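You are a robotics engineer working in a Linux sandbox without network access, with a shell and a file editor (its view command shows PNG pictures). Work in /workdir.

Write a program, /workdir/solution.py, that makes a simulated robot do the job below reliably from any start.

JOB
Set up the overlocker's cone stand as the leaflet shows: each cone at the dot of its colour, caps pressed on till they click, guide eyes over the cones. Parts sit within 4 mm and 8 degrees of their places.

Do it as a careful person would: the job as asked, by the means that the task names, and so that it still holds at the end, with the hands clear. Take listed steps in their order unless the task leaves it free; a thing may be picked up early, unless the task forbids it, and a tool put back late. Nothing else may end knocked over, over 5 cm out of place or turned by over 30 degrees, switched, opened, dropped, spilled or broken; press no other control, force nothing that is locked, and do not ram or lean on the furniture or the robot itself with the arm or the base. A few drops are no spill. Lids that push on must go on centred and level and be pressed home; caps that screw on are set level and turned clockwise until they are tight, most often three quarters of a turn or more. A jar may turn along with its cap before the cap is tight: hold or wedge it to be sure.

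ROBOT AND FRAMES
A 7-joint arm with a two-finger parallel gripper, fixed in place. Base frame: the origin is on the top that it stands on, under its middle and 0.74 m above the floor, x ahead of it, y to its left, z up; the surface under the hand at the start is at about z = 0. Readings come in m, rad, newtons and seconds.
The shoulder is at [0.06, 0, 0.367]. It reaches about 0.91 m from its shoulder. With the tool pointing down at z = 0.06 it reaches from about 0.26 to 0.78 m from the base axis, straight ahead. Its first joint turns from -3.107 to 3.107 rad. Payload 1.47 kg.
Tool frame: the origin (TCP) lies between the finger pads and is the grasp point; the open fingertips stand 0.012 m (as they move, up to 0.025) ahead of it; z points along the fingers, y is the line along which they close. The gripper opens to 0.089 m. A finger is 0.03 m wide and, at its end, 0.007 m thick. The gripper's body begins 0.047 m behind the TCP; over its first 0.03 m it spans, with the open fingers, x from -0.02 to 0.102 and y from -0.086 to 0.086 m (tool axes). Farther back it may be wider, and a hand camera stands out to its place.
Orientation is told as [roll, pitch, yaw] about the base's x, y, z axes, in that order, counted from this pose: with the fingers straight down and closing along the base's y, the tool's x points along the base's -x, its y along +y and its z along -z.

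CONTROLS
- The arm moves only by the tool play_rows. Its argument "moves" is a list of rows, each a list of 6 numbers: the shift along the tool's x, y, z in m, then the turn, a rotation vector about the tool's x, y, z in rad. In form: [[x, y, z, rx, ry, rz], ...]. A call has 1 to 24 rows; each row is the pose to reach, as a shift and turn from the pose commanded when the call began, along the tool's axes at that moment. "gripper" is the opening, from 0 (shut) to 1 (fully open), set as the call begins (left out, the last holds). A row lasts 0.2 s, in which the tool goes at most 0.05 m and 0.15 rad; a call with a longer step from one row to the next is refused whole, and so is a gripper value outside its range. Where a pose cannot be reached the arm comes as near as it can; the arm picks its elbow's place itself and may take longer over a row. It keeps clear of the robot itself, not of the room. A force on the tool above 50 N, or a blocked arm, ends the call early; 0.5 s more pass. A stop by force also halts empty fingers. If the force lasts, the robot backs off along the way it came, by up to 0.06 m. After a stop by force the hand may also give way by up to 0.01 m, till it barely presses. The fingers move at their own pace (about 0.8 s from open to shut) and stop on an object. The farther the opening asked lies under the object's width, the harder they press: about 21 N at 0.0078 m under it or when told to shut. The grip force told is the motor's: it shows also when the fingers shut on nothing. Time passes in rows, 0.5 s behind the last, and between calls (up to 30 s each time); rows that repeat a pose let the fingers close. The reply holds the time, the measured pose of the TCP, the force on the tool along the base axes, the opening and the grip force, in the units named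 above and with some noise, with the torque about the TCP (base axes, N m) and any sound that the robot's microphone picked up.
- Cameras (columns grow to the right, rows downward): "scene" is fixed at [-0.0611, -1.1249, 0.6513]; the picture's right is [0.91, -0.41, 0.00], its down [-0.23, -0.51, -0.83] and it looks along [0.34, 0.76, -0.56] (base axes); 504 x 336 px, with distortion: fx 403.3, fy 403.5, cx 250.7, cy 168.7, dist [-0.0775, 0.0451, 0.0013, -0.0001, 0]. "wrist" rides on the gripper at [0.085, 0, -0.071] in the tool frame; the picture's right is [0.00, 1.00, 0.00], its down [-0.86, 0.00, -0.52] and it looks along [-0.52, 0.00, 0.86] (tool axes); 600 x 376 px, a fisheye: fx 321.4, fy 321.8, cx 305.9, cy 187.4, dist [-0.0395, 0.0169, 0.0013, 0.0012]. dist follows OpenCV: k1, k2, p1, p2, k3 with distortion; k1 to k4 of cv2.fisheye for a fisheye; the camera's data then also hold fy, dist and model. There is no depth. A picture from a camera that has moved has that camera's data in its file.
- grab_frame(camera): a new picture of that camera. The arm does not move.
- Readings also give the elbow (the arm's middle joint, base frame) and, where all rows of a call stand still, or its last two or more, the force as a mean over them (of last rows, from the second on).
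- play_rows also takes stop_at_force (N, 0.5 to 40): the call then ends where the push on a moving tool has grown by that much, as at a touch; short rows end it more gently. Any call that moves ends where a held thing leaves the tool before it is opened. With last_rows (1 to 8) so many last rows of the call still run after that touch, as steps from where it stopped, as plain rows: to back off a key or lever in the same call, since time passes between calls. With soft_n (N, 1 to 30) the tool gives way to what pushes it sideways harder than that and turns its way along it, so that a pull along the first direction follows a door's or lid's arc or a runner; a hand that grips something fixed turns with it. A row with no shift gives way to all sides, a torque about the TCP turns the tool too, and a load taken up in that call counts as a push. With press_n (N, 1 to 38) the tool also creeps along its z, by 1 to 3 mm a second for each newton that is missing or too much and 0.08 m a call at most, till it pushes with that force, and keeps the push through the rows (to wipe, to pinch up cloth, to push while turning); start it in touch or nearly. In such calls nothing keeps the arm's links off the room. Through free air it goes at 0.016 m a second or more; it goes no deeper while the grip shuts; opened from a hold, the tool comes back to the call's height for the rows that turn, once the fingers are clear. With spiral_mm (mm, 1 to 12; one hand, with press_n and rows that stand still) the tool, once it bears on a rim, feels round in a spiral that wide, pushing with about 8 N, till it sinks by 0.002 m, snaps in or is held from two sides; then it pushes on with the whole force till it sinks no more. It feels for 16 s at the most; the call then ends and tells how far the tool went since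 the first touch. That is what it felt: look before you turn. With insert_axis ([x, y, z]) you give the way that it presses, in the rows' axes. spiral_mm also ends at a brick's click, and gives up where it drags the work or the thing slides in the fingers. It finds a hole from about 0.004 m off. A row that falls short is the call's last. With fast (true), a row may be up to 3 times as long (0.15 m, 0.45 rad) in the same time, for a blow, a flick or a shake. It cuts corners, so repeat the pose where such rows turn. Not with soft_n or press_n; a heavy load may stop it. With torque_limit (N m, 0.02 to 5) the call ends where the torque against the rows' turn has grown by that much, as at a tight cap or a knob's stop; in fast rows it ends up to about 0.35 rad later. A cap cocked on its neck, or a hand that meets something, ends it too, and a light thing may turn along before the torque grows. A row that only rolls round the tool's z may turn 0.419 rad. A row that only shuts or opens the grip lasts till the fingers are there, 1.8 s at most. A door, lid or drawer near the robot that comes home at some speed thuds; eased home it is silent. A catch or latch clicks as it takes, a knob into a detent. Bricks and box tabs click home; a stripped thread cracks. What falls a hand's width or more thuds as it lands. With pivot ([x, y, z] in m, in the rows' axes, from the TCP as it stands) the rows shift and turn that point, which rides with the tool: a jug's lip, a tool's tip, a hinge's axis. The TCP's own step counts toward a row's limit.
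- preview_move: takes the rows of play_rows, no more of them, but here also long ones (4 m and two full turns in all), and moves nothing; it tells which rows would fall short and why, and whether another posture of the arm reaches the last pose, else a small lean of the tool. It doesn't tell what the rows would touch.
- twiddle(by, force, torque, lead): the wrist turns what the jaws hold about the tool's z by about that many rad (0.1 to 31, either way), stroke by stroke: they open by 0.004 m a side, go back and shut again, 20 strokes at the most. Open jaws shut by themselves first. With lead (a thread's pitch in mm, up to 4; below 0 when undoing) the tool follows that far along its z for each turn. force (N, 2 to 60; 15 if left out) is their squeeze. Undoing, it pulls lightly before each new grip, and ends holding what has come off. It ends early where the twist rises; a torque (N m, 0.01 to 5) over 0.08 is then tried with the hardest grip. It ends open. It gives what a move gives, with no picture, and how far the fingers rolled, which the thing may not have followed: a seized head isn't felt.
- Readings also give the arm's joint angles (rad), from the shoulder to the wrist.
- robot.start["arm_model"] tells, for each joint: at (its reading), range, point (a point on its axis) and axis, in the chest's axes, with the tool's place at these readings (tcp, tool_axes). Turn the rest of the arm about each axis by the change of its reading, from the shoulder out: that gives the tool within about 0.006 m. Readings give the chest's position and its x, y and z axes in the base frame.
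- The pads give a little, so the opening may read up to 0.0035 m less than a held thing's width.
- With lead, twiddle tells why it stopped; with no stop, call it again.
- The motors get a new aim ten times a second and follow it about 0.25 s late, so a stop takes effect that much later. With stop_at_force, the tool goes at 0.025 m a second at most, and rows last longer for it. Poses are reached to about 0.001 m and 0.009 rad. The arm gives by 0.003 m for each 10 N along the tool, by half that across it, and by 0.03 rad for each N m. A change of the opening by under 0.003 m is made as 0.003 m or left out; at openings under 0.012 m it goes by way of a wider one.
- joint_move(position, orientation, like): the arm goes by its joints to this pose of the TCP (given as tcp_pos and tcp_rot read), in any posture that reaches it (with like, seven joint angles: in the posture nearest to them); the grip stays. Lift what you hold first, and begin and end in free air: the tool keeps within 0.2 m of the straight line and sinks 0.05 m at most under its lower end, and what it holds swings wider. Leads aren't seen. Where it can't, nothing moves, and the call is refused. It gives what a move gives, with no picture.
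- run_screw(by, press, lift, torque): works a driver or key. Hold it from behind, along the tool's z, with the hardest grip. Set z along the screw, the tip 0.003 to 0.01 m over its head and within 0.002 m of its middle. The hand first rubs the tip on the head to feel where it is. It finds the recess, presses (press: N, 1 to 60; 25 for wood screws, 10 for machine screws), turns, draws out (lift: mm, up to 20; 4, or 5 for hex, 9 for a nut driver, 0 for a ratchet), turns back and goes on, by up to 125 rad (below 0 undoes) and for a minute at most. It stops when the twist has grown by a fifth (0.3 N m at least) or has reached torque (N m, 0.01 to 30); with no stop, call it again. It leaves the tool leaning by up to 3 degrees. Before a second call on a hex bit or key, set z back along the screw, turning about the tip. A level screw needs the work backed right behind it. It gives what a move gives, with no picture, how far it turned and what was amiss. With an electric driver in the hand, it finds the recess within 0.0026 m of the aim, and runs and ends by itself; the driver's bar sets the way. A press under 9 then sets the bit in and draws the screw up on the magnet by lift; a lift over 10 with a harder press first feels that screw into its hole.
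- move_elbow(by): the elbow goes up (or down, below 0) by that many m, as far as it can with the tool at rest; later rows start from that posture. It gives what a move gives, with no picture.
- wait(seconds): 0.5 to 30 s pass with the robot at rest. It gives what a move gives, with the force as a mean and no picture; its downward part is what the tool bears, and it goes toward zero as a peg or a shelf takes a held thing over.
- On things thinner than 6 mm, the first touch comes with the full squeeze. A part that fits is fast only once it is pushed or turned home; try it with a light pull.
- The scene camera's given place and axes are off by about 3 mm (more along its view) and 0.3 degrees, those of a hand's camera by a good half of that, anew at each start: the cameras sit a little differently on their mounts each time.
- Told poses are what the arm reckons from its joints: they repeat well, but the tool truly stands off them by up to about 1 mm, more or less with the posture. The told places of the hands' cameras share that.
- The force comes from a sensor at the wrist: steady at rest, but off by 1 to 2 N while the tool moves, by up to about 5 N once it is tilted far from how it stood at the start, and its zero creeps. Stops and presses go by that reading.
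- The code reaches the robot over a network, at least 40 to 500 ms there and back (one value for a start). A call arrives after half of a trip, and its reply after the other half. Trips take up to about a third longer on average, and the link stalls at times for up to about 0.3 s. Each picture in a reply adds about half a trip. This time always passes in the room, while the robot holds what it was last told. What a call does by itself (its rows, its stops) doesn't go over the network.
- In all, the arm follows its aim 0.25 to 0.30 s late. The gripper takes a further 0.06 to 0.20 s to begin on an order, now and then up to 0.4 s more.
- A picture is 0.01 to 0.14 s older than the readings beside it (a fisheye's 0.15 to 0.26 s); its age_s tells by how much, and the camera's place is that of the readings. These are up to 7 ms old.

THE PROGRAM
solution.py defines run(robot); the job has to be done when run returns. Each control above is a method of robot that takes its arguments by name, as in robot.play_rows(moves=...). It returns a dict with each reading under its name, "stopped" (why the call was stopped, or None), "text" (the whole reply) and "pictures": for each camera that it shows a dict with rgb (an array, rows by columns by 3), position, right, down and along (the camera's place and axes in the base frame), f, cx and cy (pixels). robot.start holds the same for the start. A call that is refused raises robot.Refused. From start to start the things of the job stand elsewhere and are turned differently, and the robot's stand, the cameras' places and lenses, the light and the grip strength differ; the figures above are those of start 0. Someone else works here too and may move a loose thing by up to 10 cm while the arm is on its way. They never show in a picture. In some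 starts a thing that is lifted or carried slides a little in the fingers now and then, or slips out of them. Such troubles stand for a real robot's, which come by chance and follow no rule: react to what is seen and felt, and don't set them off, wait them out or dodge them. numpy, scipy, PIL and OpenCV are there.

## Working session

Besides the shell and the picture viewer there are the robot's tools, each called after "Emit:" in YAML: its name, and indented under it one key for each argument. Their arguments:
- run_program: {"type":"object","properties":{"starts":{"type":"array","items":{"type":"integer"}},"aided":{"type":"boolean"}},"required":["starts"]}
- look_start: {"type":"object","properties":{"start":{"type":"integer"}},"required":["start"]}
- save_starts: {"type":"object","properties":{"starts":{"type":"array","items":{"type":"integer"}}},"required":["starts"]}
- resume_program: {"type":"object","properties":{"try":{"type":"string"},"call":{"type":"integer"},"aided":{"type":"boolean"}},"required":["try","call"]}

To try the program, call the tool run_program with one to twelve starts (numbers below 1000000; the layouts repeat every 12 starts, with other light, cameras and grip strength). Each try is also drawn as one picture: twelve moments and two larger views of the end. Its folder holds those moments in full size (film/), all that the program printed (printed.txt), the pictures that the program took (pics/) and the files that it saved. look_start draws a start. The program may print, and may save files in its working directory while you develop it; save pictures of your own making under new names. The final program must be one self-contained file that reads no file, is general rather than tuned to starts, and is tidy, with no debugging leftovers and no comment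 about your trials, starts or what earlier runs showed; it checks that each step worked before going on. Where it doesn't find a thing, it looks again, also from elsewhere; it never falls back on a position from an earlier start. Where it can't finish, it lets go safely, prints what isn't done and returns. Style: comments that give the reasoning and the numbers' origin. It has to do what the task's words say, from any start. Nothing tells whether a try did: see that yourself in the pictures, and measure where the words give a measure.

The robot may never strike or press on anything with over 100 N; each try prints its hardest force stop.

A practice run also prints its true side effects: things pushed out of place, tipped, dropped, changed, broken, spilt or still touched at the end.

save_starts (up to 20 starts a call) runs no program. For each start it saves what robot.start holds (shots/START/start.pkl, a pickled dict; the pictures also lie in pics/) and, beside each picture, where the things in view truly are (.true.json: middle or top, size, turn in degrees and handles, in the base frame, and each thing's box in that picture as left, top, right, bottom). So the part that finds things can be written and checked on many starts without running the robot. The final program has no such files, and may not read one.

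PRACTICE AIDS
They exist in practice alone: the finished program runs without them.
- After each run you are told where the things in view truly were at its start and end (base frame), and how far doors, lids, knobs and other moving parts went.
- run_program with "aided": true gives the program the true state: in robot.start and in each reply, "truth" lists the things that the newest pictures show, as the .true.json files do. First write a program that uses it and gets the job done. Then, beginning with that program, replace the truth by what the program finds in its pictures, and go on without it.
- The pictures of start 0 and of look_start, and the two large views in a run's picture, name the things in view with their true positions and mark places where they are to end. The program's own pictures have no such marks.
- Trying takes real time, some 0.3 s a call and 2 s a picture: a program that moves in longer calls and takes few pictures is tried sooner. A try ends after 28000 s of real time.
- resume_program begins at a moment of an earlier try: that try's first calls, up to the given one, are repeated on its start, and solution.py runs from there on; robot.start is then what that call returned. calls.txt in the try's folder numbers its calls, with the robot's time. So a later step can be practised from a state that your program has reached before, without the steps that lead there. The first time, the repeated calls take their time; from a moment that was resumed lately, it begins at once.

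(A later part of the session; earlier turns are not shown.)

```bash
cd /workdir && cat src/80_job.py
```

```text
# ---------------------------------------------------------------- the job

TRIES = 7
# How far past its place a part is lowered to feel its seat. Of the mast's length in the fingers the least is known.
OVERRUN = {"pad": 0, "holder": 0.004, "cone": 0.004, "cap": 0.004, "mast": 0.02, "bar": 0.008}


def name_of(step):
    kind, pin = step
    return kind if pin is None else f"{kind} on pin {pin + 1}"


class Job:
    def __init__(self, robot):
        self.arm, self.bench, self.load = Arm(robot), Bench(), None
        self.setbacks = (Setback, robot.Refused)
        # The steps finished, and the tool poses at which the present step has failed.
        self.done, self.tried = [], []

    # ------------------------------------------------------------ getting about

    def hull(self, opening=0.0):
        points = hull(max(self.arm.width, opening))
        return np.vstack([points, apply(self.load.hold, self.load.part.shape.skin)]) if self.load else points

    def travel(self, stacks, opening=None):
        """Goes to the last pose of the first stack that the arm gets to. A twisted arm is unwound first, with
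        a part in the hand only if it has to be."""
        if self.arm.twisted() and not self.load:
            self.unwind()
        for stack in itertools.islice(stacks, 10):
            if self.follow(stack, opening) or (self.arm.twisted() and self.unwind() and self.follow(stack, opening)):
                return stack
        return None

    def follow(self, stack, opening=None):
        """Goes to the stack's last pose, if there is a clear route that the robot can follow. True if the
        forearm also clears the rest of the stack from the posture in which the arm then finds itself."""
        arm, things = self.arm, self.bench.things()
        options = {} if opening is None else {"gripper": share_of(opening)}
        path = route(arm, stack[-1], self.hull(opening or 0.0), things)
        if not (path and arm.allows(path + list(stack[::-1]))):
            note("no route", path is None, polar(stack[-1]))
            return False
        for first in range(0, len(path), 9):
            if not arm.play(path[first:first + 9], rest=2 * (first + 9 >= len(path)), **options):
                raise Setback("the arm stopped on its way" if arm.holds() or not self.load else "the part slipped out")
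            self.straighten()
        ahead = arm.chain.solve(np.asarray(stack), np.tile(arm.joints, (len(stack), 1)), upright=0)[0]
        note("elbow room %.3f" % elbow_room(arm.chain, ahead, things).min())
        return elbow_room(arm.chain, ahead, things).min() > 0.003

    def swing(self, goal):
        """Goes by the joints to the elbow-up posture of a pose, if the hand stays 15 mm clear of everything."""
        arm = self.arm
        plain = arm.chain.plain(goal[None])[0][0]
        way = arm.chain.forward(np.linspace(arm.joints, plain, 25))[0]
        note("swing", arm.joints.round(2), plain.round(2), room(way, self.hull(), self.bench.things()).min())
        return room(way, self.hull(), self.bench.things()).min() > 0.015 and arm.swing_to(goal, plain)

    def straighten(self):
        """Where the upper arm stands upright, rows let the elbow drift aside, and the plans assume that it is
        on top. Caught early, a move by the joints brings it back while the hand strays by only 1 or 2 cm."""
        arm, goal = self.arm, self.arm.aim
        if abs(arm.joints[2]) > 0.6:
            if not self.swing(goal):
                arm.raise_elbow()
            arm.go(goal, rest=0)

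    def unwind(self):
        """Brings the arm to its plainest posture, high over everything."""
        for height, lean in ((0.36, 0), (0.36, 1), (0.45, 0)):
            azimuth, _, _, side, tilt, _ = polar(self.arm.aim)
            if (self.follow([from_polar(azimuth, 0.45, height, side, lean * tilt)])
                    and self.swing(from_polar(azimuth, 0.45, height, 0))):
                return True
        return False

    def withdraw(self, by=0.06):
        """Leaves the table straight up or back along the fingers, whichever has more room."""
        arm = self.arm
        start = shifted(arm.aim, 0.004 * UP)
        ways = [[start] + straight(start, end, 0.02) for end in (backed(start, by), shifted(start, by * UP))]
        return arm.play(max(ways, key=lambda way: min(room(way[1:], self.hull(), self.bench.things()).min(), 0.01)
                            - np.isinf(strain(arm.chain, way[-1:])[0])))

    # ------------------------------------------------------------ looking

    def look(self):
        arm, load = self.arm, self.load
        view = View(arm.picture("wrist"), [(fingers(arm.width), arm.tool)])
        view.pose = view.told @ self.bench.mount
        if load:
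            view.hand.append((load.part.shape, arm.tool @ load.hold))
        return view

    def tour(self, places, sides=(0.0,)):
        """Yields pictures from above of these places, with the camera turned to each of the sides in turn. Wide
        open, the fingers hide the least."""
        for place, side in zip(places, itertools.cycle(sides)):
            if self.travel(([overlook(place, side * share)] for share in (1, 0.5, 0)), FULL_OPENING) is not None:
                yield self.look()

    def view_stand(self):
        """Two pictures of the stand from opposite sides. Where it is not, it is looked for: in the fixed
        camera's picture, and then by a fan of views round the arm."""
        arm, bench = self.arm, self.bench
        here = polar(arm.aim)[0]
        fan = sorted(np.arange(-2.1, 2.2, 0.7), key=lambda azimuth: abs(azimuth - here))
        others = itertools.chain([None], self.tour(from_polar(azimuth, 0.45, 0, 0)[:3, 3] for azimuth in fan))
        views = []
        for other in others:
            if bench.stand is None or views:
                scene = View(arm.picture("scene"))
                if not bench.find_stand([scene] + ([other] if other else views or [self.look()])):
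                    continue
            views = list(self.tour([bench.stand[:3, 3]] * 2, (-1.6, 1.6)))
            if any([bench.sight_stand(view) for view in views]):
                return views
        raise Setback("the stand is not to be seen")

    def along_stand(self, places):
        """Places along the row of pins, on both sides of which the parts lie; the nearer end comes first."""
        places = [apply(self.bench.stand, (u, -0.02, 0)) for u in places]
        ends = [np.linalg.norm(place - self.arm.aim[:3, 3]) for place in (places[0], places[-1])]
        return places if ends[0] < ends[1] else places[::-1]

    def survey(self):
        bench = self.bench
        self.unwind()
        views = self.view_stand()
        # A view takes in about 0.3 m to either side; four of them cover a metre of table twice over.
        for view in self.tour(self.along_stand((-0.34, -0.12, 0.12, 0.34))):
            bench.sight_stand(view)
            views.append(view)
        for view in views:
            view.pose = view.told @ bench.mount
        bench.read_stand(views)
        if np.isnan(bench.hues).any() or any(same_hue(*pair) for pair in itertools.combinations(bench.hues, 2)):
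            raise Setback("the dots' colours are not clear")
        bench.find_missing(views, bench.stand[:3, 3], 0.55)
        self.hunt()
        bench.homes = [part.pose[:3, 3] * [1, 1, 0] for part in bench.loose]

    def hunt(self):
        """Looks for missing parts, upright or not: round where they were last, then all over the table, each
        time from a new side. The longer it takes, the less clear a find has to be."""
        bench, views = self.bench, []
        for side, near, least in ((0.0, True, 0.8), (1.5, True, 0.74), (0.0, False, 0.72), (-1.2, False, 0.62)):
            note("missing", {kind: bench.missing(kind) for kind in COUNT if bench.missing(kind)})
            if not any(map(bench.missing, COUNT)):
                bench.gaps = []
                return
            if near:
                # Two views 0.22 m apart tell a part's height to about a millimetre.
                gaps = bench.gaps[-2:]
                places = [place + turn(z=heading(place - AXIS) + side) @ (0, aside, 0)
                          for place in gaps for aside in (-0.11, 0.11)]
                areas = [(place, 0.3) for place in gaps]
            else:
                places, areas = self.along_stand((-0.45, -0.23, 0, 0.23, 0.45)), [(bench.stand[:3, 3], 0.7)]
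            new = list(self.tour(places, (side - 0.5, side + 0.5)))
            views += new
            bench.review(new)
            for middle, reach in areas:
                bench.find_missing(views, middle, reach, least)

    # ------------------------------------------------------------ taking a part

    def take(self, part, grip, stacks):
        """Grasps the part by the first of the stacks that the hand gets to, and lifts it. False if there is none."""
        arm, bench = self.arm, self.bench
        stack = self.travel(stacks, grip.open)
        if stack is None:
            return False
        note("== fetch", part.kind, part.pose[:3, 3], polar(stack[0]), "astray" if part.astray else "")

        # Someone may have moved things meanwhile: the part is checked, and at a first try its neighbours too.
        view, planned = self.look(), part.pose
        near = [other for other in bench.loose if other is not part and not self.tried
                and np.linalg.norm(other.middle - part.middle) < 0.15 and bench.in_plain_view(other, view, 11)]
        self.tried.append(stack[0])
        if not all([bench.recheck(one, [view]) for one in [part] + near]):
            raise Setback("a part is not where it was")
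        goal = part.pose @ inverse(planned) @ stack[0]
        reached = arm.go(backed(goal, 0.05), rest=0) and arm.feel(goal, 4)
        if part.astray and not reached and gap(arm.tool, goal)[0] < 0.004:
            # Its height is less sure: the fingers may touch the table just short of the goal.
            arm.go(shifted(arm.tool, 0.002 * UP))
        elif not reached or gap(arm.tool, goal)[0] > 0.003:
            self.withdraw(0.1)
            bench.lose(part)
            raise Setback("the hand did not get down to the part")

        arm.grip(grip.shut)
        # The opening reads within 3.5 mm of a held part's width; a crooked pinch makes it wider.
        least, most = grip.width - grip.squash - 0.0035, grip.width + 0.0035
        if not arm.holds() or not least < arm.width < most + 0.004 * part.astray:
            arm.grip(grip.open)
            self.withdraw(0.1)
            bench.lose(part)
            raise Setback("the fingers did not shut on the part")
        self.tried.pop()
        bench.loose.remove(part)
        self.load = Load(part, arm.tool, grip)
        in_block = part.kind == "mast" and not part.astray
        if not ((not in_block or arm.go(shifted(arm.aim, BLOCK_TOP * UP), 0.005)) and self.withdraw() and arm.holds()):
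            raise Setback("the part did not come up with the hand")
        return True

    def fetch(self, step):
        """Takes the nearest part that suits the step, by a grasp with which it can also be put in its place."""
        arm, bench, (kind, pin) = self.arm, self.bench, step
        seat = bench.stand @ bench.seat(step)
        for shifts in range(4):
            parts = [part for part in bench.all(kind) if kind != "cone" or same_hue(part.hue, bench.hues[pin])]
            parts.sort(key=lambda part: np.linalg.norm(part.middle - seat[:3, 3]))
            for part in parts:
                others, grip = bench.things(part), GRIPS[kind]
                if not part.astray:
                    stacks = grasps(arm.chain, part, others, self.tried)
                elif kind == "mast" and (shifts or part.doubt is LIES and part.middle[2] < 0.007 and part.merit > 0.8):
                    # It cannot stand on the table, so it goes to its socket from where it lies flat and in plain view.
                    stacks = pinchings(arm.chain, part, PINCHES[kind][0], None, others, self.tried)
                else:
                    continue
                if self.take(part, grip, (stack for stack in itertools.islice(stacks, 200) if exists(placings(
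                        arm.chain, kind, Load(part, stack[0], grip).hold, seat, ENTRIES[kind], others)))):
                    return
            neighbours = [other for other in bench.loose if other.kind not in (kind, "block", "mast")
                          and any(np.linalg.norm(other.middle - part.middle) < 0.12 for part in parts)]
            if shifts == 3 or not any(map(self.shift, parts + neighbours)):
                break
        raise Setback(f"no {kind} is to be seen where the hand can take it")

    def shift(self, part):
        """Moves a part that is astray or hemmed in to an open place: upright if the hand can turn it that far,
        else resting so that it can next time. False if the hand finds no way to take it."""
        chain, others, spots = self.arm.chain, self.bench.things(part), self.bench.free_spots(part)
        for rest, pinch in itertools.product(RESTS[part.kind], PINCHES[part.kind]):
            grip = Grip(pinch[1], pinch[0][2], 0, squash=GRIPS[part.kind].squash)
            stacks = itertools.islice(pinchings(chain, part, pinch, rest, others, self.tried), 30)
            if self.take(part, grip, (stack for stack in stacks
                                      if exists(restings(chain, Load(part, stack[0], grip), rest, spots, others)))):
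                self.set_down()
                self.hunt()
                return True
        return False

    # ------------------------------------------------------------ setting a part down

    def hover(self, seat, entry):
        """Brings the part over its place. Gives the tool's pose at which it is to be let go."""
        arm, load = self.arm, self.load
        stack = self.travel(placings(arm.chain, load.part.kind, load.hold, seat, entry, self.bench.things()))
        if stack is None or not arm.holds():
            raise Setback("the part could not be brought to its place")
        note("== place", load.part.kind, seat[:3, 3], polar(stack[0]), "foot", (stack[0] @ load.hold)[2, 3])
        return stack[0]

    def peck(self, low):
        """Taps about the place until the part sinks, each time where the hole is now likeliest. The mast has
        play and is held far from its foot, so it would follow a spiral rather than slide under it."""
        arm, hold = self.arm, self.load.hold
        level, spots = arm.tool[2, 3], grid(0.004, 0.0002)
        # The aim is good to about 1.2 mm, and the holes have 0.4 mm of play.
        chance = np.exp(-(spots ** 2).sum(1) / (2 * 0.0012 ** 2))
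        for _ in range(40):
            missed = (arm.tool @ hold - low @ hold)[:3, 3] * [1, 1, 0]
            note("peck", missed * 1e3, (arm.tool[2, 3] - level) * 1e3)
            chance *= 1 - 0.9 * np.exp(-((spots - missed) ** 2).sum(1) / (2 * 0.0004 ** 2))
            above = shifted(low, spots[chance.argmax()] + (level + 0.002 - low[2, 3]) * UP)
            arm.play([shifted(arm.aim, 0.002 * UP), above])
            arm.feel(shifted(above, -0.006 * UP), step=0.0015)
            if arm.tool[2, 3] < level - 0.0025 or not arm.holds():
                return True
        return False

    def lower(self, low, entry, catch):
        """Lowers the part from over its place to the tool's pose `low`. It can catch as far down as the height
        `catch`; there the hand feels round for the hole. If it finds none, the part is lifted off again."""
        arm, load, kind = self.arm, self.load, self.load.part.kind
        foot = (low @ load.hold)[2, 3]
        over = shifted(low, (entry + HOVER - foot) * UP)
        # A part that has slid down in the fingers meets its seat that much sooner. So any touch that comes
        # well below the last catch will do: from there the part can only sink home.
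        past = catch - foot - min(0.014, 0.4 * (catch - foot))
        arm.go(over, rest=0)
        for attempt in range(7):
            if not arm.holds():
                raise Setback("the part slipped out")
            end = shifted(arm.aim, (low[2, 3] - OVERRUN[kind] - arm.aim[2, 3]) * UP)
            slow = min(arm.aim[2, 3] - low[2, 3] - (catch - foot - 0.006), arm.aim[2, 3] - end[2, 3])
            if (slow < 0.002 or arm.feel(shifted(arm.aim, -slow * UP), step=0.002)) and arm.aim[2, 3] > end[2, 3] + 0.001:
                arm.feel(end)
            note("foot", (arm.tool @ load.hold - low @ load.hold)[:3, 3] * 1e3)
            level = arm.tool[2, 3]
            if level - low[2, 3] < 0.005:
                break
            # A stop comes late, and the catch may have given way meanwhile.
            arm.feel(shifted(arm.aim, -0.005 * UP), step=0.001)
            if arm.tool[2, 3] < level - 0.003:
                continue
            if level - low[2, 3] < past:
                break
            if kind in ROUND and attempt < 4:
                arm.press_down(5, 3, spiral_mm=4)
                note("spiral", (arm.tool @ load.hold - low @ load.hold)[:3, 3] * 1e3)
                if arm.tool[2, 3] - low[2, 3] < 0.005:
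                    break
            elif not self.peck(low):
                break
        # Nothing guides a mast or a bar that is let go in the air: they must have met their seat.
        if arm.tool[2, 3] - low[2, 3] < past and (kind in ROUND or arm.tool[2, 3] > end[2, 3] + 0.0012):
            return True
        arm.go(shifted(arm.aim, (over[2, 3] - arm.aim[2, 3]) * UP), 0.01)
        return False

    def release(self, entry):
        """Opens a little, and rises till the fingers are over the pin and the part."""
        arm, load = self.arm, self.load
        foot = (arm.tool @ load.hold)[:3, 3]
        self.load = None
        self.bench.gaps.append(foot)
        arm.grip(load.grip.loose)
        arm.go(shifted(arm.aim, max(entry + HOVER - foot[2], 0.06) * UP), 0.02, rest=2)

    def place(self, step):
        bench, entry = self.bench, ENTRIES[step[0]]
        for _ in range(3):
            planned = bench.stand
            low = self.hover(planned @ bench.seat(step), entry)
            view = self.look()
            if not bench.sight_stand(view):
                raise Setback("the stand is not where it was")
            # The camera shares the arm's error in this posture, so the stand as seen from here is what counts.
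            here = fit([view], STAND, bench.stand, RECKONING, bench.on_stand(), reaches=(3, 2, 1.5)).pose
            mouth = (*bench.seat(step)[:2, 3], entry)
            off = apply(here, mouth) - apply(planned, mouth)
            note("pin off", off * 1e3)
            reached = self.lower(shifted(low, off * [1, 1, 0]), entry, CATCHES[step[0]])
            bench.loosen(0.0002)
            if reached:
                break
        else:
            raise Setback("the part does not go into its place")
        self.release(entry)
        view = self.look()
        bench.sight_stand(view, [(SHAPES[step[0]], bench.stand @ bench.seat(step))])
        if not self.accept(step, [view]):
            raise Setback("the part is not to be seen in its place")

    def accept(self, step, views):
        where = self.bench.seated(step, views)
        if where is not None:
            self.bench.mounted[step], self.bench.gaps = where, []
        return where is not None

    def press(self, step):
        """Presses a cap home with the shut fingertips, straight down, harder and harder till it clicks."""
        arm, bench = self.arm, self.bench
        top = apply(bench.stand @ bench.seat(step), CAP_HEIGHT * UP) + fingertip(0) * UP
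        stacks = [[pose(top + rise * UP, hand_turn(side)) for rise in (0, 0.03)] for side in np.radians(range(0, 360, 30))]
        stack = self.travel(ranked(arm.chain, stacks, np.zeros(len(stacks)), hull(0), bench.things(step), 0.002), 0.0)
        if stack is None:
            raise Setback("the hand does not get over the cap")
        note("== press", step)
        arm.go(shifted(stack[0], 0.009 * UP))
        arm.feel(shifted(stack[0], -0.001 * UP), step=0.002)
        note("cap top", (arm.tool - stack[0])[:3, 3] * 1e3)
        # Push fits take 5 to about 35 N; 38 N is the most that the robot presses with.
        for force in (14, 26, 38):
            if arm.clicks:
                break
            arm.press_down(force, 7)
            note("pressed", force, (arm.tool - stack[0])[:3, 3] * 1e3, arm.clicks)
        arm.go(stack[-1], 0.02)
        if not arm.clicks:
            raise Setback("the cap did not click")

    # ------------------------------------------------------------ when things go wrong

    def set_down(self):
        """Sets the part in the hand down in the open, in the handiest way of resting that the hand can give it."""
        arm, bench, load = self.arm, self.bench, self.load
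        part, spots = load.part, bench.free_spots()
        stack = self.travel(itertools.chain.from_iterable(itertools.islice(
            restings(arm.chain, load, rest, spots, bench.things()), 4) for rest in RESTS[part.kind]))
        if stack is None or not arm.holds():
            raise Setback("the part could not be set down")
        note("== set down", part.kind, stack[0][:3, 3], polar(stack[0]), lean_of(stack[0] @ load.hold))
        arm.feel(stack[0], step=0.003)
        where = arm.tool @ load.hold
        part = Part(part.kind, laid(part.shape, where[:3, :3], apply(where, part.shape.centre)), doubt=LIES)
        self.load = None
        bench.loose.append(part)
        arm.grip(wide_open(load))
        self.withdraw(0.08)
        # How it came to rest has to be seen. Only a bar on its end is too tall and thin to be spotted.
        if part.middle[2] < 0.1:
            bench.lose(part)

    def put_back(self):
        """Empties the hand: a part that is still in it is set down, the mast where it was taken from."""
        arm, load = self.arm, self.load
        if load and not arm.holds():
            self.let_go()
        elif load and load.part.kind == "mast" and not load.part.astray:
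            if not self.lower(self.hover(load.part.pose, BLOCK_TOP), BLOCK_TOP, BLOCK_TOP):
                raise Setback("the mast does not go back into its block")
            self.release(BLOCK_TOP)
        elif load:
            self.set_down()

    def let_go(self):
        """Opens where the hand is, and rises over the pins. A part is first lowered onto whatever is under it."""
        arm, load = self.arm, self.load
        if arm.holds():
            arm.feel(shifted(arm.aim, -apply(arm.aim, self.hull())[:, 2].min() * UP))
        self.load = None
        self.bench.gaps.append(apply(arm.tool @ load.hold, load.part.shape.centre))
        arm.grip(load.grip.loose)
        arm.go(shifted(arm.aim, max(0.05, PIN_TOP + 0.05 - arm.aim[2, 3]) * UP), 0.02)

    def recover(self, step):
        """Takes stock with an empty hand: where the stand is, whether the part is on it, where the others are.
        Parts that have fallen over are set up again before they get in the way."""
        bench, kind = self.bench, step[0]
        self.put_back()
        self.unwind()
        views = self.view_stand()
        seat = (bench.stand @ bench.seat(step))[:2, 3]
        if step not in bench.mounted and any(np.linalg.norm(place[:2] - seat) < 0.04 for place in bench.gaps):
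            self.accept(step, views)
        bench.review(views)
        self.hunt()
        # A part that is nowhere on the table may have dropped onto a pin.
        for other in STEPS:
            if other[0] == kind and other not in bench.mounted and bench.missing(kind):
                self.accept(other, views)
        for _ in range(3):
            if not any(map(self.shift, [part for part in bench.loose if part.astray and part.kind != "mast"])):
                break

    def persist(self, what, action, recovery=None):
        for attempt in range(TRIES):
            try:
                if attempt and recovery:
                    recovery()
                return action()
            except self.setbacks as why:
                print(f"{what}: {why}")
                note("!! setback", what, why)
        raise Setback(f"{what} failed {TRIES} times")

    def carry_out(self, step):
        if step not in self.bench.mounted:
            self.arm.clicks = 0
            self.fetch(step)
            self.place(step)
        if step[0] == "cap" and not self.arm.clicks:
            self.press(step)

    def assemble(self):
        self.persist("survey", self.survey)
        for step in STEPS:
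            self.tried = []
            self.persist(name_of(step), lambda: self.carry_out(step), lambda: self.recover(step))
            self.done.append(step)
        # All else is held by the caps or holds the bar, and is partly out of sight by now.
        views = self.view_stand()
        self.done = [step for step in STEPS if step[0] not in ("cap", "bar") or self.bench.seated(step, views) is not None]


def run(robot):
    robot = Spy(robot)
    job = Job(robot)
    try:
        job.assemble()
    except job.setbacks as why:
        print(f"Giving up: {why}")
        with contextlib.suppress(*job.setbacks):
            job.put_back()
        with contextlib.suppress(*job.setbacks):
            if job.load:
                job.let_go()
            job.unwind()
    left = [name_of(step) for step in STEPS if step not in job.done]
    print("Not done: " + ", ".join(left) if left else "The cone stand is set up.")
```

```bash
cd /workdir && cat src/60_bench.py src/50_arm.py
```

```text
# ---------------------------------------------------------------- what stands where

# Standard deviations of shift and turn for a fit: of a round thing flat on the table, of any other, of a
# thing left free, and of the arm's own reckoning of where its camera is.
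STANDS_ROUND = (0.01, 0.01, 1e-5, 1e-5, 1e-5, 1e-5)
STANDS_FLAT = (0.01, 0.01, 1e-5, 1e-5, 1e-5, 0.1)
MAST_STANDS = (0.002, 0.002, 0.0005, 0.008, 0.008, 0.03)
LIES, LEANS = (0.005, 0.005, 1e-5, 1e-5, 1e-5, 0.15), (0.005, 0.005, 0.005, 0.15, 0.15, 0.15)
FREE = (0.01, 0.01, 0.01, 0.03, 0.03, 0.03)
RECKONING = (0.0006, 0.0006, 0.0006, 0.001, 0.001, 0.001)

ROUND = ("pad", "holder", "cone", "cap")
COUNT = {"block": 1, "mast": 1, "cone": 4, "bar": 1, "pad": 4, "holder": 4, "cap": 4}
# The leaflet's steps in their order, each as the kind of part and its pin.
STEPS = [(kind, pin) for kind in ROUND for pin in range(4)] + [("mast", None), ("bar", None)]
# Height of each part's foot in its place, and where it first meets its pin, socket or mast. Holders and
# cones stand on the 8 mm pads; the mast reaches 14 mm into the bar.
SEATS = {"pad": PLATE_TOP, "holder": PLATE_TOP + 0.008, "cone": PLATE_TOP + 0.008, "cap": PIN_SHOULDER,
         "mast": PLATE_TOP, "bar": PLATE_TOP + MAST_LENGTH - 0.014}
ENTRIES = {**dict.fromkeys(ROUND, PIN_TOP), "mast": SOCKET_TOP, "bar": PLATE_TOP + MAST_LENGTH}
CATCHES = {**ENTRIES, **dict.fromkeys(("pad", "holder", "cone"), PIN_SHOULDER)}
# Turns in degrees to try on a first guess: the block is spotted without its turn, the bar without its side.
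YAWS = {"block": range(0, 90, 10), "bar": (-2, 0, 2, 178, 180, 182), "mast": (-2, 0, 2)}
# The ways in which a part can come to rest, the handiest first. Cones, holders and caps lie on two rims of
# unlike size. The bar also rests on its end, on its back with the eyes up, and upside down.
RESTS = {kind: [turn(*spin) for spin in spins] for kind, spins in {
    "pad": [(0, 0, 0), (0, np.pi / 2, 0)],
    "holder": [(0, 0, 0), (0, 1.79, 0), (0, np.pi, 0)],
    "cone": [(0, 0, 0), (0, 1.65, 0), (0, np.pi, 0)],
    "cap": [(0, 0, 0), (0, 1.96, 0), (0, np.pi, 0)],
    "mast": [(0, np.pi / 2, 0)],
    "bar": [(0, 0, 0), (0, np.pi / 2, 0), (0, -np.pi / 2, 0), (-np.pi / 2, 0, 0), (np.pi, 0, 0)]}.items()}
# With an edge, an end or the eyes up on the 14 mm plate or on something twice as high.
TIPPED = {kind: [turn(*spin) for spin in spins] for kind, spins in {
    "pad": [(0, 0.3, 0)],
    "mast": [(0, np.pi / 2 + tip, 0) for tip in (-0.14, -0.07, 0.07, 0.14)],
    "bar": [(np.pi + tip, 0, 0) for tip in (-0.27, 0.27)]}.items()}
END_FOR_END = pose(MAST_LENGTH * UP, turn(y=np.pi))


def laid(shape, rotation, over, level=0.0):
    """The pose at which the shape, so turned, has its middle over a place and its lowest point at a level."""
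    corner = np.r_[(over[:2] - (rotation @ shape.centre)[:2]), level - (shape.skin @ rotation[2]).min()]
    return pose(corner, rotation)


def right_way_up(kind, where, views):
    """False for a bar that shows the black mouth of its socket although this pose has that face down."""
    if kind != "bar" or where[2, 2] < 0.5:
        return True
    top = apply(where, (0, 0, 0.0177 - SOCKET_TOP))
    steps = [HOLE.step_in(views, pose(top + move))[0] for move in grid(0.006, 0.003)]
    note("   hole", np.min(steps))
    return not np.min(steps) < -0.7


class Part:
    """A loose part. One that does not stand upright on the bare table (the mast: on its block) is `astray`,
    and keeps the views and the kind of doubt with which it was fitted."""

    def __init__(self, kind, where, hue=0.0, support=1.0, merit=1.0, doubt=None, views=()):
        self.kind, self.shape, self.pose, self.hue = kind, SHAPES[kind], where, hue
        self.support, self.merit = support, merit
        self.astray, self.doubt, self.views = doubt is not None, doubt, list(views)

    @property
    def middle(self):
        return apply(self.pose, self.shape.centre)

    def refit(self, views, blockers):
        """Fits a part that is astray. The mast lies on a face; its glints would only mislead about that."""
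        doubt = np.multiply(self.doubt, (1, 1, 1, 0.05 if self.kind == "mast" else 1, 1, 1))
        return fit(views, self.shape, self.pose, doubt, blockers, axes=turn(z=heading(self.pose[:3, 2])),
                   pivot=self.shape.centre)


class Bench:
    """The stand, the leaflet and the parts, as far as the pictures have shown them. `mounted` holds, for
    each step done, the part's pose on the stand; `gaps` are places where a part was lost sight of."""

    def __init__(self):
        self.stand = self.leaflet = None
        self.hues, self.loose, self.homes, self.gaps, self.mounted = [], [], [], [], {}
        # The camera's true seat against its told one, and the covariance of that and of the stand's pose.
        # The seat is told to about 2 mm, twice that along the view, and 0.004 rad.
        self.mount, self.doubt = np.eye(4), np.diag([0.002, 0.002] + [0.004] * 4 + [0] * 6) ** 2

    def on_stand(self, without=None):
        return [(SHAPES[step[0]], self.stand @ where) for step, where in self.mounted.items() if step != without]

    def things(self, without=None):
        """(shape, pose) of all that is known to be there, but for one loose part or one step's part."""
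        fixed = [(MOUNT, np.eye(4)), (COLUMN, np.eye(4)), (STAND, self.stand), (LEAFLET, self.leaflet)]
        return ([thing for thing in fixed if thing[1] is not None] + self.on_stand(without)
                + [(part.shape, part.pose) for part in self.loose if part is not without])

    def all(self, kind):
        return [part for part in self.loose if part.kind == kind]

    def seat(self, step):
        """Where the step's part belongs, in the stand's frame. The mast has play, and the bar follows its top."""
        kind, pin = step
        if kind == "bar":
            top = apply(self.mounted["mast", None], MAST_LENGTH * UP)
            return pose((top[0], top[1], SEATS[kind]))
        return pose((0, SOCKET_Y, SEATS[kind]) if pin is None else (PIN_X[pin], 0, SEATS[kind]))

    def find_stand(self, views):
        """The plate shows as a pale slab; its pins, dots and socket tell which way round it stands."""
        found = sorted((hit for view in views for hit in LOOKS["stand"].spot(view, (0.3, 0), 0.8, 0.007)),
                       key=lambda hit: -hit[0])
        guesses = [where @ pose(rotation=turn(z=flip)) @ pose((0, -STAND.centre[1], 0))
                   for (_, where), flip in itertools.product(found[:3], (0, np.pi))]
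        fits = []
        for guess, view in itertools.product(guesses, views):
            load = [(SHAPES[step[0]], guess @ where) for step, where in self.mounted.items()]
            fits.append(fit([view], STAND, search([view], STAND, guess, load, grid(0.014, 0.002)), STANDS_FLAT, load))
        best = max(fits, key=lambda one: one.support * one.seen, default=Fit(None))
        note("find stand", best.support, best.seen)
        if best.support > 0.7:
            self.stand = best.pose
            self.loosen(0.02)
        return best.support > 0.7

    def loosen(self, by):
        """Allows for the stand having moved by about that much, also at the ends of its 0.3 m."""
        self.doubt[6:, 6:] += np.diag([by, by, 0, 0, 0, by / 0.15]) ** 2

    def sight_stand(self, view, blockers=()):
        """Fits the stand in one picture of the hand's camera; False if the picture speaks against it. A
        good fit updates both the stand's place and the camera's seat, as in a Kalman filter."""
        view.pose, blockers = view.told @ self.mount, self.on_stand() + list(blockers)
        found = fit([view], STAND, self.stand, FREE, blockers, reaches=(6, 4, 3, 2, 2, 1.5))
        if found.support < 0.85 or self.doubt[6, 6] > 0.002 ** 2:
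            guess = search([view], STAND, self.stand, blockers, grid(0.012, 0.0015))
            found = max(found, fit([view], STAND, guess, FREE, blockers, reaches=(6, 4, 3, 2, 2, 1.5)),
                        key=lambda one: one.support)
        miss = np.r_[(found.pose - self.stand)[:3, 3], rotvec(found.pose[:3, :3] @ self.stand[:3, :3].T)]
        note("sight stand support %.2f seen %.2f" % (found.support, found.seen), miss * 1e3)
        if found.support > 0.75 and found.seen > 0.25:
            axes = view.pose[:3, :3]
            lever = np.cross(axes.T, found.pose[:3, 3] - view.eye).T
            slope = np.c_[-np.block([[axes, lever], [0 * axes, axes]]), np.eye(6)]
            noise = found.spread + np.diag(RECKONING) ** 2
            # Four standard deviations off, it is the stand that has moved.
            if np.any(miss[:2] ** 2 > 16 * np.diag(slope @ self.doubt @ slope.T + noise)[:2]):
                self.loosen(0.005)
            gain = self.doubt @ slope.T @ np.linalg.inv(slope @ self.doubt @ slope.T + noise)
            step, self.doubt = gain @ miss, self.doubt - gain @ slope @ self.doubt
            self.mount = self.mount @ pose(step[:3], turn(*step[3:6]))
            self.stand = pose(self.stand[:3, 3] + step[6:9], turn(z=step[11]) @ self.stand[:3, :3])
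            view.pose = view.told @ self.mount
        return found.support > 0.7 or found.seen < 0.1

    def read_stand(self, views):
        """Reads the dots' hues and finds the leaflet, which stands somewhere behind the stand."""
        self.hues = [hue_of(DOT.step_in(views, self.stand @ pose((x, DOT_Y, 0)))) for x in PIN_X]
        fits = []
        for yaw in np.linspace(-0.24, 0.24, 13):
            guess = self.stand @ pose((0, 0.19, 0.005), turn(z=yaw) @ turn(x=-LEAFLET_LEAN))
            guess = search(views, LEAFLET, guess, [], grid(0.12, 0.004, self.stand[:3, 0], 0.7 * self.stand[:3, 1]))
            fits.append(fit(views, LEAFLET, guess, (0.02, 0.02, 0.003, 0.02, 1e-5, 0.1), axes=self.stand[:3, :3]))
        self.leaflet = max(fits, key=lambda one: one.support).pose
        note("hues", np.degrees(self.hues), "leaflet", max(one.support for one in fits))

    def seated(self, step, views):
        """The pose on the stand of the step's part, if the views show it within the task's 4 mm and 8
        degrees of its place. A cap stands 3 mm higher until it is pressed."""
        (kind, pin), seat, blockers = step, self.stand @ self.seat(step), self.things(step)
        doubt = (0.001, 0.001, 0.001) + ((0.008, 0.008, 1e-5) if kind in ROUND else (0.015, 0.015, 0.02))
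        found = max((fit(views, SHAPES[kind], shifted(seat, rise * UP), doubt, blockers)
                     for rise in ((0, 0.003) if kind == "cap" else (0,))), key=lambda one: one.support)
        off, angle = gap(found.pose, seat)
        # Black on dark felt, half of a holder's outline may not show; with no holder, a tenth of it finds edges.
        shown = found.support > (0.33 if kind == "holder" else 0.53)
        # Among the stand's own edges, those of a cone or of the thin mast can be found by chance. So the cone
        # has to show its dot's colour, and the socket must not show its hole, which is darker by 0.9 or more.
        if kind == "cone":
            shown &= same_hue(hue_of(LOOKS[kind].step_in(views, seat, blockers)), self.hues[pin])
        if kind == "mast":
            hole = HOLE.step_in(views, self.stand @ pose((0, SOCKET_Y, 0)), self.on_stand(step))[0]
            shown &= found.support > 0.8 if np.isnan(hole) else hole > -0.5
        note("seated", step, "support %.2f seen %.2f" % (found.support, found.seen), (found.pose - seat)[:3, 3] * 1e3, angle)
        if shown and off < (0.006 if kind == "cap" else 0.004) and angle < np.radians(8):
            return inverse(self.stand) @ found.pose if kind == "mast" else self.seat(step)

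    def confirm(self, kind, guess, views, without=None, reach=0.006, yaws=(0,)):
        """The part that stands upright within reach of the guess, if outline and colours both bear it out."""
        shape, look, blockers = SHAPES[kind], LOOKS[kind], self.things(without)
        views = [view for view in views if self.covers(view, kind, guess, without)]
        if not views:
            return None
        moves = grid(reach, reach / 10, guess[:3, 0] * (2 if kind == "bar" else 1), guess[:3, 1])
        guesses = [search(views, shape, guess @ pose(rotation=turn(z=yaw)), blockers, moves) for yaw in np.radians(yaws)]
        found = max((fit(views, shape, guess, STANDS_ROUND if kind in ROUND else STANDS_FLAT, blockers)
                     for guess in guesses), key=lambda one: one.support)
        steps = [look.steps(view, found.pose, blockers) for view in views]
        likeness = max((look.likeness(step).mean() for step in steps if len(step) >= 4), default=0)
        note("   confirm", kind, found.pose[:2, 3], "moved %.1f" % (1e3 * gap(found.pose, guess)[0]), len(views), "support %.2f like %.2f" % (found.support, likeness))
        # In the hand's shadow the colours are weak; a very clean outline then has to do.
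        if found.support > 0.55 and found.support + min(likeness, 0.3) > 0.85 and right_way_up(kind, found.pose, views):
            hue = hue_of(look.step_in(views, found.pose, blockers))
            return Part(kind, found.pose, hue, found.support, found.support + likeness / 5)

    def confirm_mast(self, views, reach):
        """The mast, which is too thin to spot from above, in its block. Failing that, it may stand on the block
        within reach of the hole, but then most of it has to be in view."""
        shape, blockers = SHAPES["mast"], self.things()
        for block, (level, play, seen) in itertools.product(self.all("block"), ((MAST_REST, 0, 0), (BLOCK_TOP, reach, 0.5))):
            guess = search(views, shape, shifted(block.pose, level * UP), blockers, grid(play, 0.001))
            found = fit(views, shape, guess, MAST_STANDS, blockers)
            note("   mast in block", found.support, found.seen, found.pose[:3, 3], (found.pose - block.pose)[:2, 3])
            if found.support > 0.6 and found.seen > seen and gap(found.pose, guess)[0] < 0.004:
                return Part("mast", found.pose, merit=found.support + 0.2)

    def confirm_astray(self, kind, guess, views):
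        """The likeliest pose of a part that lies near the guess: at rest in any of its ways, on the table,
        on a pad or on the plate, or else leaning. Its merit is the support of its outline."""
        shape, blockers, over = SHAPES[kind], self.things(), guess[:3, 3] + 0.025 * UP
        views = sorted((view for view in views if view.shows(over[None], blockers)[0]),
                       key=lambda view: np.linalg.norm(view.eye - over))[:4]
        # Its height shows only in pictures from different places.
        if not views or np.ptp([view.eye for view in views], axis=0).max() < 0.08:
            return None
        raised = clearance(guess[None, None, :3, 3], blockers, 0.2)[0] < shape.radius
        moves = grid(0.016, 0.002, guess[:3, 0] * (1 if kind in ROUND else 3.5), guess[:3, 1])

        def scored(rotation, level):
            where = laid(shape, rotation, over, level)
            outlines = [Outline(view, shape, where, blockers) for view in views]
            # A pose that is mostly hidden must not win by its few points.
            score = (sum(one.best_shift(moves) for one in outlines if len(one.points))
                     / sum(len(one.points) + 0.2 * one.all for one in outlines))
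            return np.max(score), shifted(where, moves[np.argmax(score)])

        guesses = []
        for rest, level in (list(itertools.product(RESTS[kind], (0, 0.008, PLATE_TOP) if raised else (0,)))
                            + [(rest, 0) for rest in TIPPED.get(kind, ()) if raised]):
            yaws = YAWS[kind] if kind not in ROUND else range(0, 360, 15) if abs(rest[2, 2]) < 0.99 else (0,)
            guesses += sorted((scored(guess[:3, :3] @ turn(z=yaw) @ rest, level) for yaw in np.radians(yaws)),
                              key=lambda one: -one[0])[:2]
        parts = []
        for (_, where), doubt in itertools.product(sorted(guesses, key=lambda one: -one[0])[:10], (LIES, LEANS)):
            found = Part(kind, where, doubt=doubt).refit(views, blockers)
            # Nothing floats, or reaches deep into the table or its neighbours.
            outer, inner = (apply(found.pose, shape.centre + share * (shape.skin - shape.centre)) for share in (1, 0.7))
            outer, inner = (min(points[:, 2].min(), clearance(points[None], blockers)[0]) for points in (outer, inner))
            likely = outer < 0.004 and inner > -0.001 and right_way_up(kind, found.pose, views)
            # A free fit always finds a little more support.
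            merit = found.support * min(1, found.seen + 0.5) - 0.07 * (doubt is LEANS) - 0.3 * (not likely)
            parts.append(Part(kind, found.pose, merit=merit, doubt=doubt, views=views))
        part = max(parts, key=lambda one: one.merit)
        part.hue = hue_of(LOOKS[kind].step_in(views, pose(part.middle - LOOKS[kind].level * UP), blockers))
        note("   astray", kind, guess[:2, 3], part.middle, "lean %.0f" % np.degrees(lean_of(part.pose)), len(views), "merit %.2f" % part.merit, "free" if part.doubt is LEANS else "")
        return None if kind == "cone" and np.isnan(part.hue) else part

    def covers(self, view, kind, where, without=None, spokes=4):
        """Whether the view would show such a part there: near enough, and that many of its 12 sides."""
        return (np.linalg.norm(view.eye - where[:3, 3]) < 0.65
                and len(LOOKS[kind].steps(view, where, self.things(without))) >= spokes)

    def in_plain_view(self, part, view, spokes):
        return not part.astray and part.kind != "mast" and self.covers(view, part.kind, part.pose, part, spokes)

    def missing(self, kind):
        return COUNT[kind] - len(self.all(kind)) - sum(step[0] == kind for step in self.mounted)

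    def lose(self, part):
        """Forgets a part that is not where it was; the mast goes with its block."""
        self.loose = [other for other in self.loose if other is not part
                      and not (part.kind == "block" and other.kind == "mast" and not other.astray)]
        self.gaps.append(part.middle)

    def recheck(self, part, views):
        """Corrects a loose part's place from the views; False if it is not there any more."""
        blockers = self.things(part)
        if part.astray:
            found, both = part.refit(views, blockers), part.refit(part.views + views, blockers)
            note("   recheck astray", found.support, found.seen, both.support, (both.pose - part.pose)[:3, 3] * 1e3, gap(both.pose, part.pose)[1])
            seen = both if found.support > 0.5 else None
        elif part.kind == "mast":
            found = fit(views, part.shape, part.pose, MAST_STANDS, blockers)
            note("   mast", found.support, (found.pose - part.pose)[:3, 3] * 1e3)
            seen = found if found.support > 0.55 else None
        else:
            seen = self.confirm(part.kind, part.pose, views, part)
        if seen:
            part.pose = seen.pose
        else:
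            self.lose(part)
        return bool(seen)

    def review(self, views):
        """Checks the loose parts that these views show well."""
        for part in list(self.loose):
            if any(self.in_plain_view(part, view, 9) for view in views):
                self.recheck(part, views)

    def guesses(self, kind, views, middle, reach, anywhere):
        """The likeliest distinct places for such a part. `anywhere` takes in the stand's plate."""
        cell = 0.003 if kind in ROUND else 0.004
        hits = [(score, where, view) for view in views for score, where in LOOKS[kind].spot(view, middle, reach, cell, anywhere)]
        taken = [thing for thing in self.things() if not (anywhere and thing[0] is STAND)]
        found = []
        for _, where, view in sorted(hits, key=lambda hit: -hit[0]):
            centre = (where[:3, 3] + LOOKS[kind].level * UP)[None]
            if (len(found) < (13 if anywhere else 3 * COUNT[kind] + 1) and all(gap(where, other)[0] > 0.015 for other in found)
                    and clearance(centre[None], taken)[0] > 0.006 and view.shows(centre, taken)[0]):
                found.append(where)
        return found

    def find_missing(self, views, middle, reach, least=0.0):
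        """Adds the best new finds, as many as are missing. Given `least`, the merit asked of them, parts
        that are astray count too; an upright one wins by its colours unless they fit much better."""
        for kind in filter(self.missing, COUNT):
            found = [self.confirm_mast(views, 0.02)] if kind == "mast" else []
            guesses = self.guesses(kind, views, middle, reach, bool(least)) if least or kind != "mast" else []
            if least and least < 0.7 and kind == "cap":
                # White on the pale plate, a cap shows by its outline alone.
                guesses += [self.stand @ pose((x, y, 0)) for x in np.arange(-0.135, 0.14, 0.03) for y in (-0.035, -0.01, 0.015, 0.042)]
            for guess in guesses:
                upright = kind != "mast" and self.confirm(kind, guess, views, reach=0.016, yaws=YAWS.get(kind, (0,)))
                astray = least and kind in RESTS and self.confirm_astray(kind, guess, views)
                standing = upright and upright.support > (astray.merit - 0.08 if astray else 0.8 if least else 0)
                found.append(upright if standing else astray)
                if least and self.missing(kind) == 1 and found[-1] and found[-1].merit > 0.88:
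                    break
            for part in sorted(filter(None, found), key=lambda part: -part.merit):
                others = [thing for thing in self.things() if not (part.astray and thing[0] is STAND)]
                if self.missing(kind) and part.merit > least and clearance(part.middle[None, None], others)[0] > 0:
                    self.loose.append(part)

    def free_spots(self, without=None):
        """Roomy places in easy reach. Between the places where parts stood at first there is surely table."""
        spots = np.array([(a + b) / 2 for a, b in itertools.combinations_with_replacement(self.homes, 2)])
        merit = (clearance(spots[:, None] + 0.01 * UP, self.things(without), 0.15)
                 - 0.3 * np.abs(np.linalg.norm(spots - AXIS, axis=1) - 0.47))
        best = []
        for spot in spots[np.argsort(-merit)]:
            if len(best) < 4 and all(np.linalg.norm(spot - other) > 0.06 for other in best):
                best.append(spot)
        return best


class Load:
    """The part in the hand; `hold` is its pose in the tool's frame."""

    def __init__(self, part, tool, grip):
        self.part, self.grip, self.hold = part, grip, inverse(tool) @ part.pose
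        if part.kind == "mast" and np.linalg.norm(self.hold[:3, 3]) < MAST_LENGTH / 2:
            # Its two ends are alike: the one in the fingers is the top.
            self.hold = self.hold @ END_FOR_END
        # The fingers bring the part to their middle as they shut.
        self.hold[1, 3] -= apply(self.hold, (grip.floor + grip.depth) * UP)[1]


# ---------------------------------------------------------------- moving the arm

class Setback(Exception):
    """A step did not work out; the job goes on with another look and another try."""


class Arm:
    """The robot's calls, with the last readings and the pose last commanded, from which rows count."""

    def __init__(self, robot):
        self.robot, self.chain = robot, Chain(robot.start)
        self.clicks = 0
        self._read(robot.start, None)

    def _read(self, reply, aim):
        self.reply, self.joints, self.width = reply, np.array(reply["joint angles"]), reply["width"]
        self.clicks += any(sound in str(reply.get("heard")) for sound in ("snap", "click"))
        self.tool = pose(reply["tcp_pos"], Rotation.from_euler("xyz", reply["tcp_rot"]).as_matrix() @ DOWN)
        # Poses are reached to 1 mm and 0.009 rad. A wider gap means that the robot has given up the aim or
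        # that the reckoning has drifted.
        if aim is None or reply["stopped"] or np.any(np.array(gap(aim, self.tool)) > (0.0013, 0.009)):
            aim = self.tool
        self.aim = aim

    def rows(self, poses):
        local = inverse(self.aim) @ np.asarray(poses)
        spins = rotvec(local[:, :3, :3])
        # Past half a turn a rotation vector flips; the one that goes on the same way round is wanted.
        for before, spin in zip(spins, spins[1:]):
            if np.linalg.norm(spin - before) > np.pi:
                spin -= 2 * np.pi * unit(spin)
        return np.c_[local[:, :3, 3], spins].tolist()

    def play(self, poses, rest=1, **options):
        """Goes through the poses and stays for `rest` more rows. False if the robot stopped on the way."""
        poses = list(poses) + [poses[-1]] * rest
        while poses:
            # 18 rows of 0.12 rad stay well under half a turn, near which rotation vectors are touchy.
            some, poses = poses[:18], poses[18:]
            self._read(self.robot.play_rows(moves=self.rows(some), **options), some[-1])
            if self.reply["stopped"]:
                return False
        return True

    def go(self, goal, step=0.04, **options):
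        return self.play(straight(self.aim, goal, step), **options)

    def feel(self, goal, force=3.0, step=0.004):
        """Creeps to the goal, and stops at a touch. True if nothing was in the way. A stop comes about a
        row late, so the step is also how far the tool pushes on."""
        start, way = self.aim, unit(goal[:3, 3] - self.aim[:3, 3])
        free = self.go(goal, step, rest=0, stop_at_force=force)
        on_line = pose(start[:3, 3] + way * (way @ (self.tool - start)[:3, 3]), goal[:3, :3])
        if not free and np.all(np.array(gap(on_line, self.tool)) < (0.003, 0.02)):
            self.aim = on_line
        return free

    def press_down(self, force, rows, **options):
        self.play([self.aim] * rows, press_n=force, insert_axis=(-self.aim[2, :3]).tolist(), **options)

    def grip(self, opening):
        self.play([self.aim], gripper=share_of(opening))

    def holds(self):
        """Whether the fingers press on something other than each other."""
        return self.reply["grip_force"] > 1.5 and self.width > 0.004

    def allows(self, poses):
        """The robot's own word on reach and on meeting itself."""
        poses = np.asarray(poses)
        some = poses[np.unique(np.linspace(0, len(poses) - 1, 24).round().astype(int))]
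        return "would fall short" not in self.robot.preview_move(moves=self.rows(some))

    def twisted(self):
        """Whether the elbow has swung far aside, or the wrist has flipped on passing its straight position."""
        return abs(self.joints[2]) > 1 or abs(self.joints[4] - self.chain.plain(self.aim[None])[0][0, 4]) > 1.8

    def swing_to(self, goal, posture):
        angles = Rotation.from_matrix(goal[:3, :3] @ DOWN).as_euler("xyz")
        try:
            self._read(self.robot.joint_move(position=goal[:3, 3].tolist(), orientation=angles.tolist(),
                                             like=posture.tolist()), goal)
        except self.robot.Refused:
            return False
        return not self.reply["stopped"]

    def raise_elbow(self):
        self._read(self.robot.move_elbow(by=0.2), self.aim)

    def picture(self, camera):
        return self.robot.grab_frame(camera=camera)["pictures"][camera]


def share_of(opening):
    return float(np.clip(opening / FULL_OPENING, 0, 1))
```

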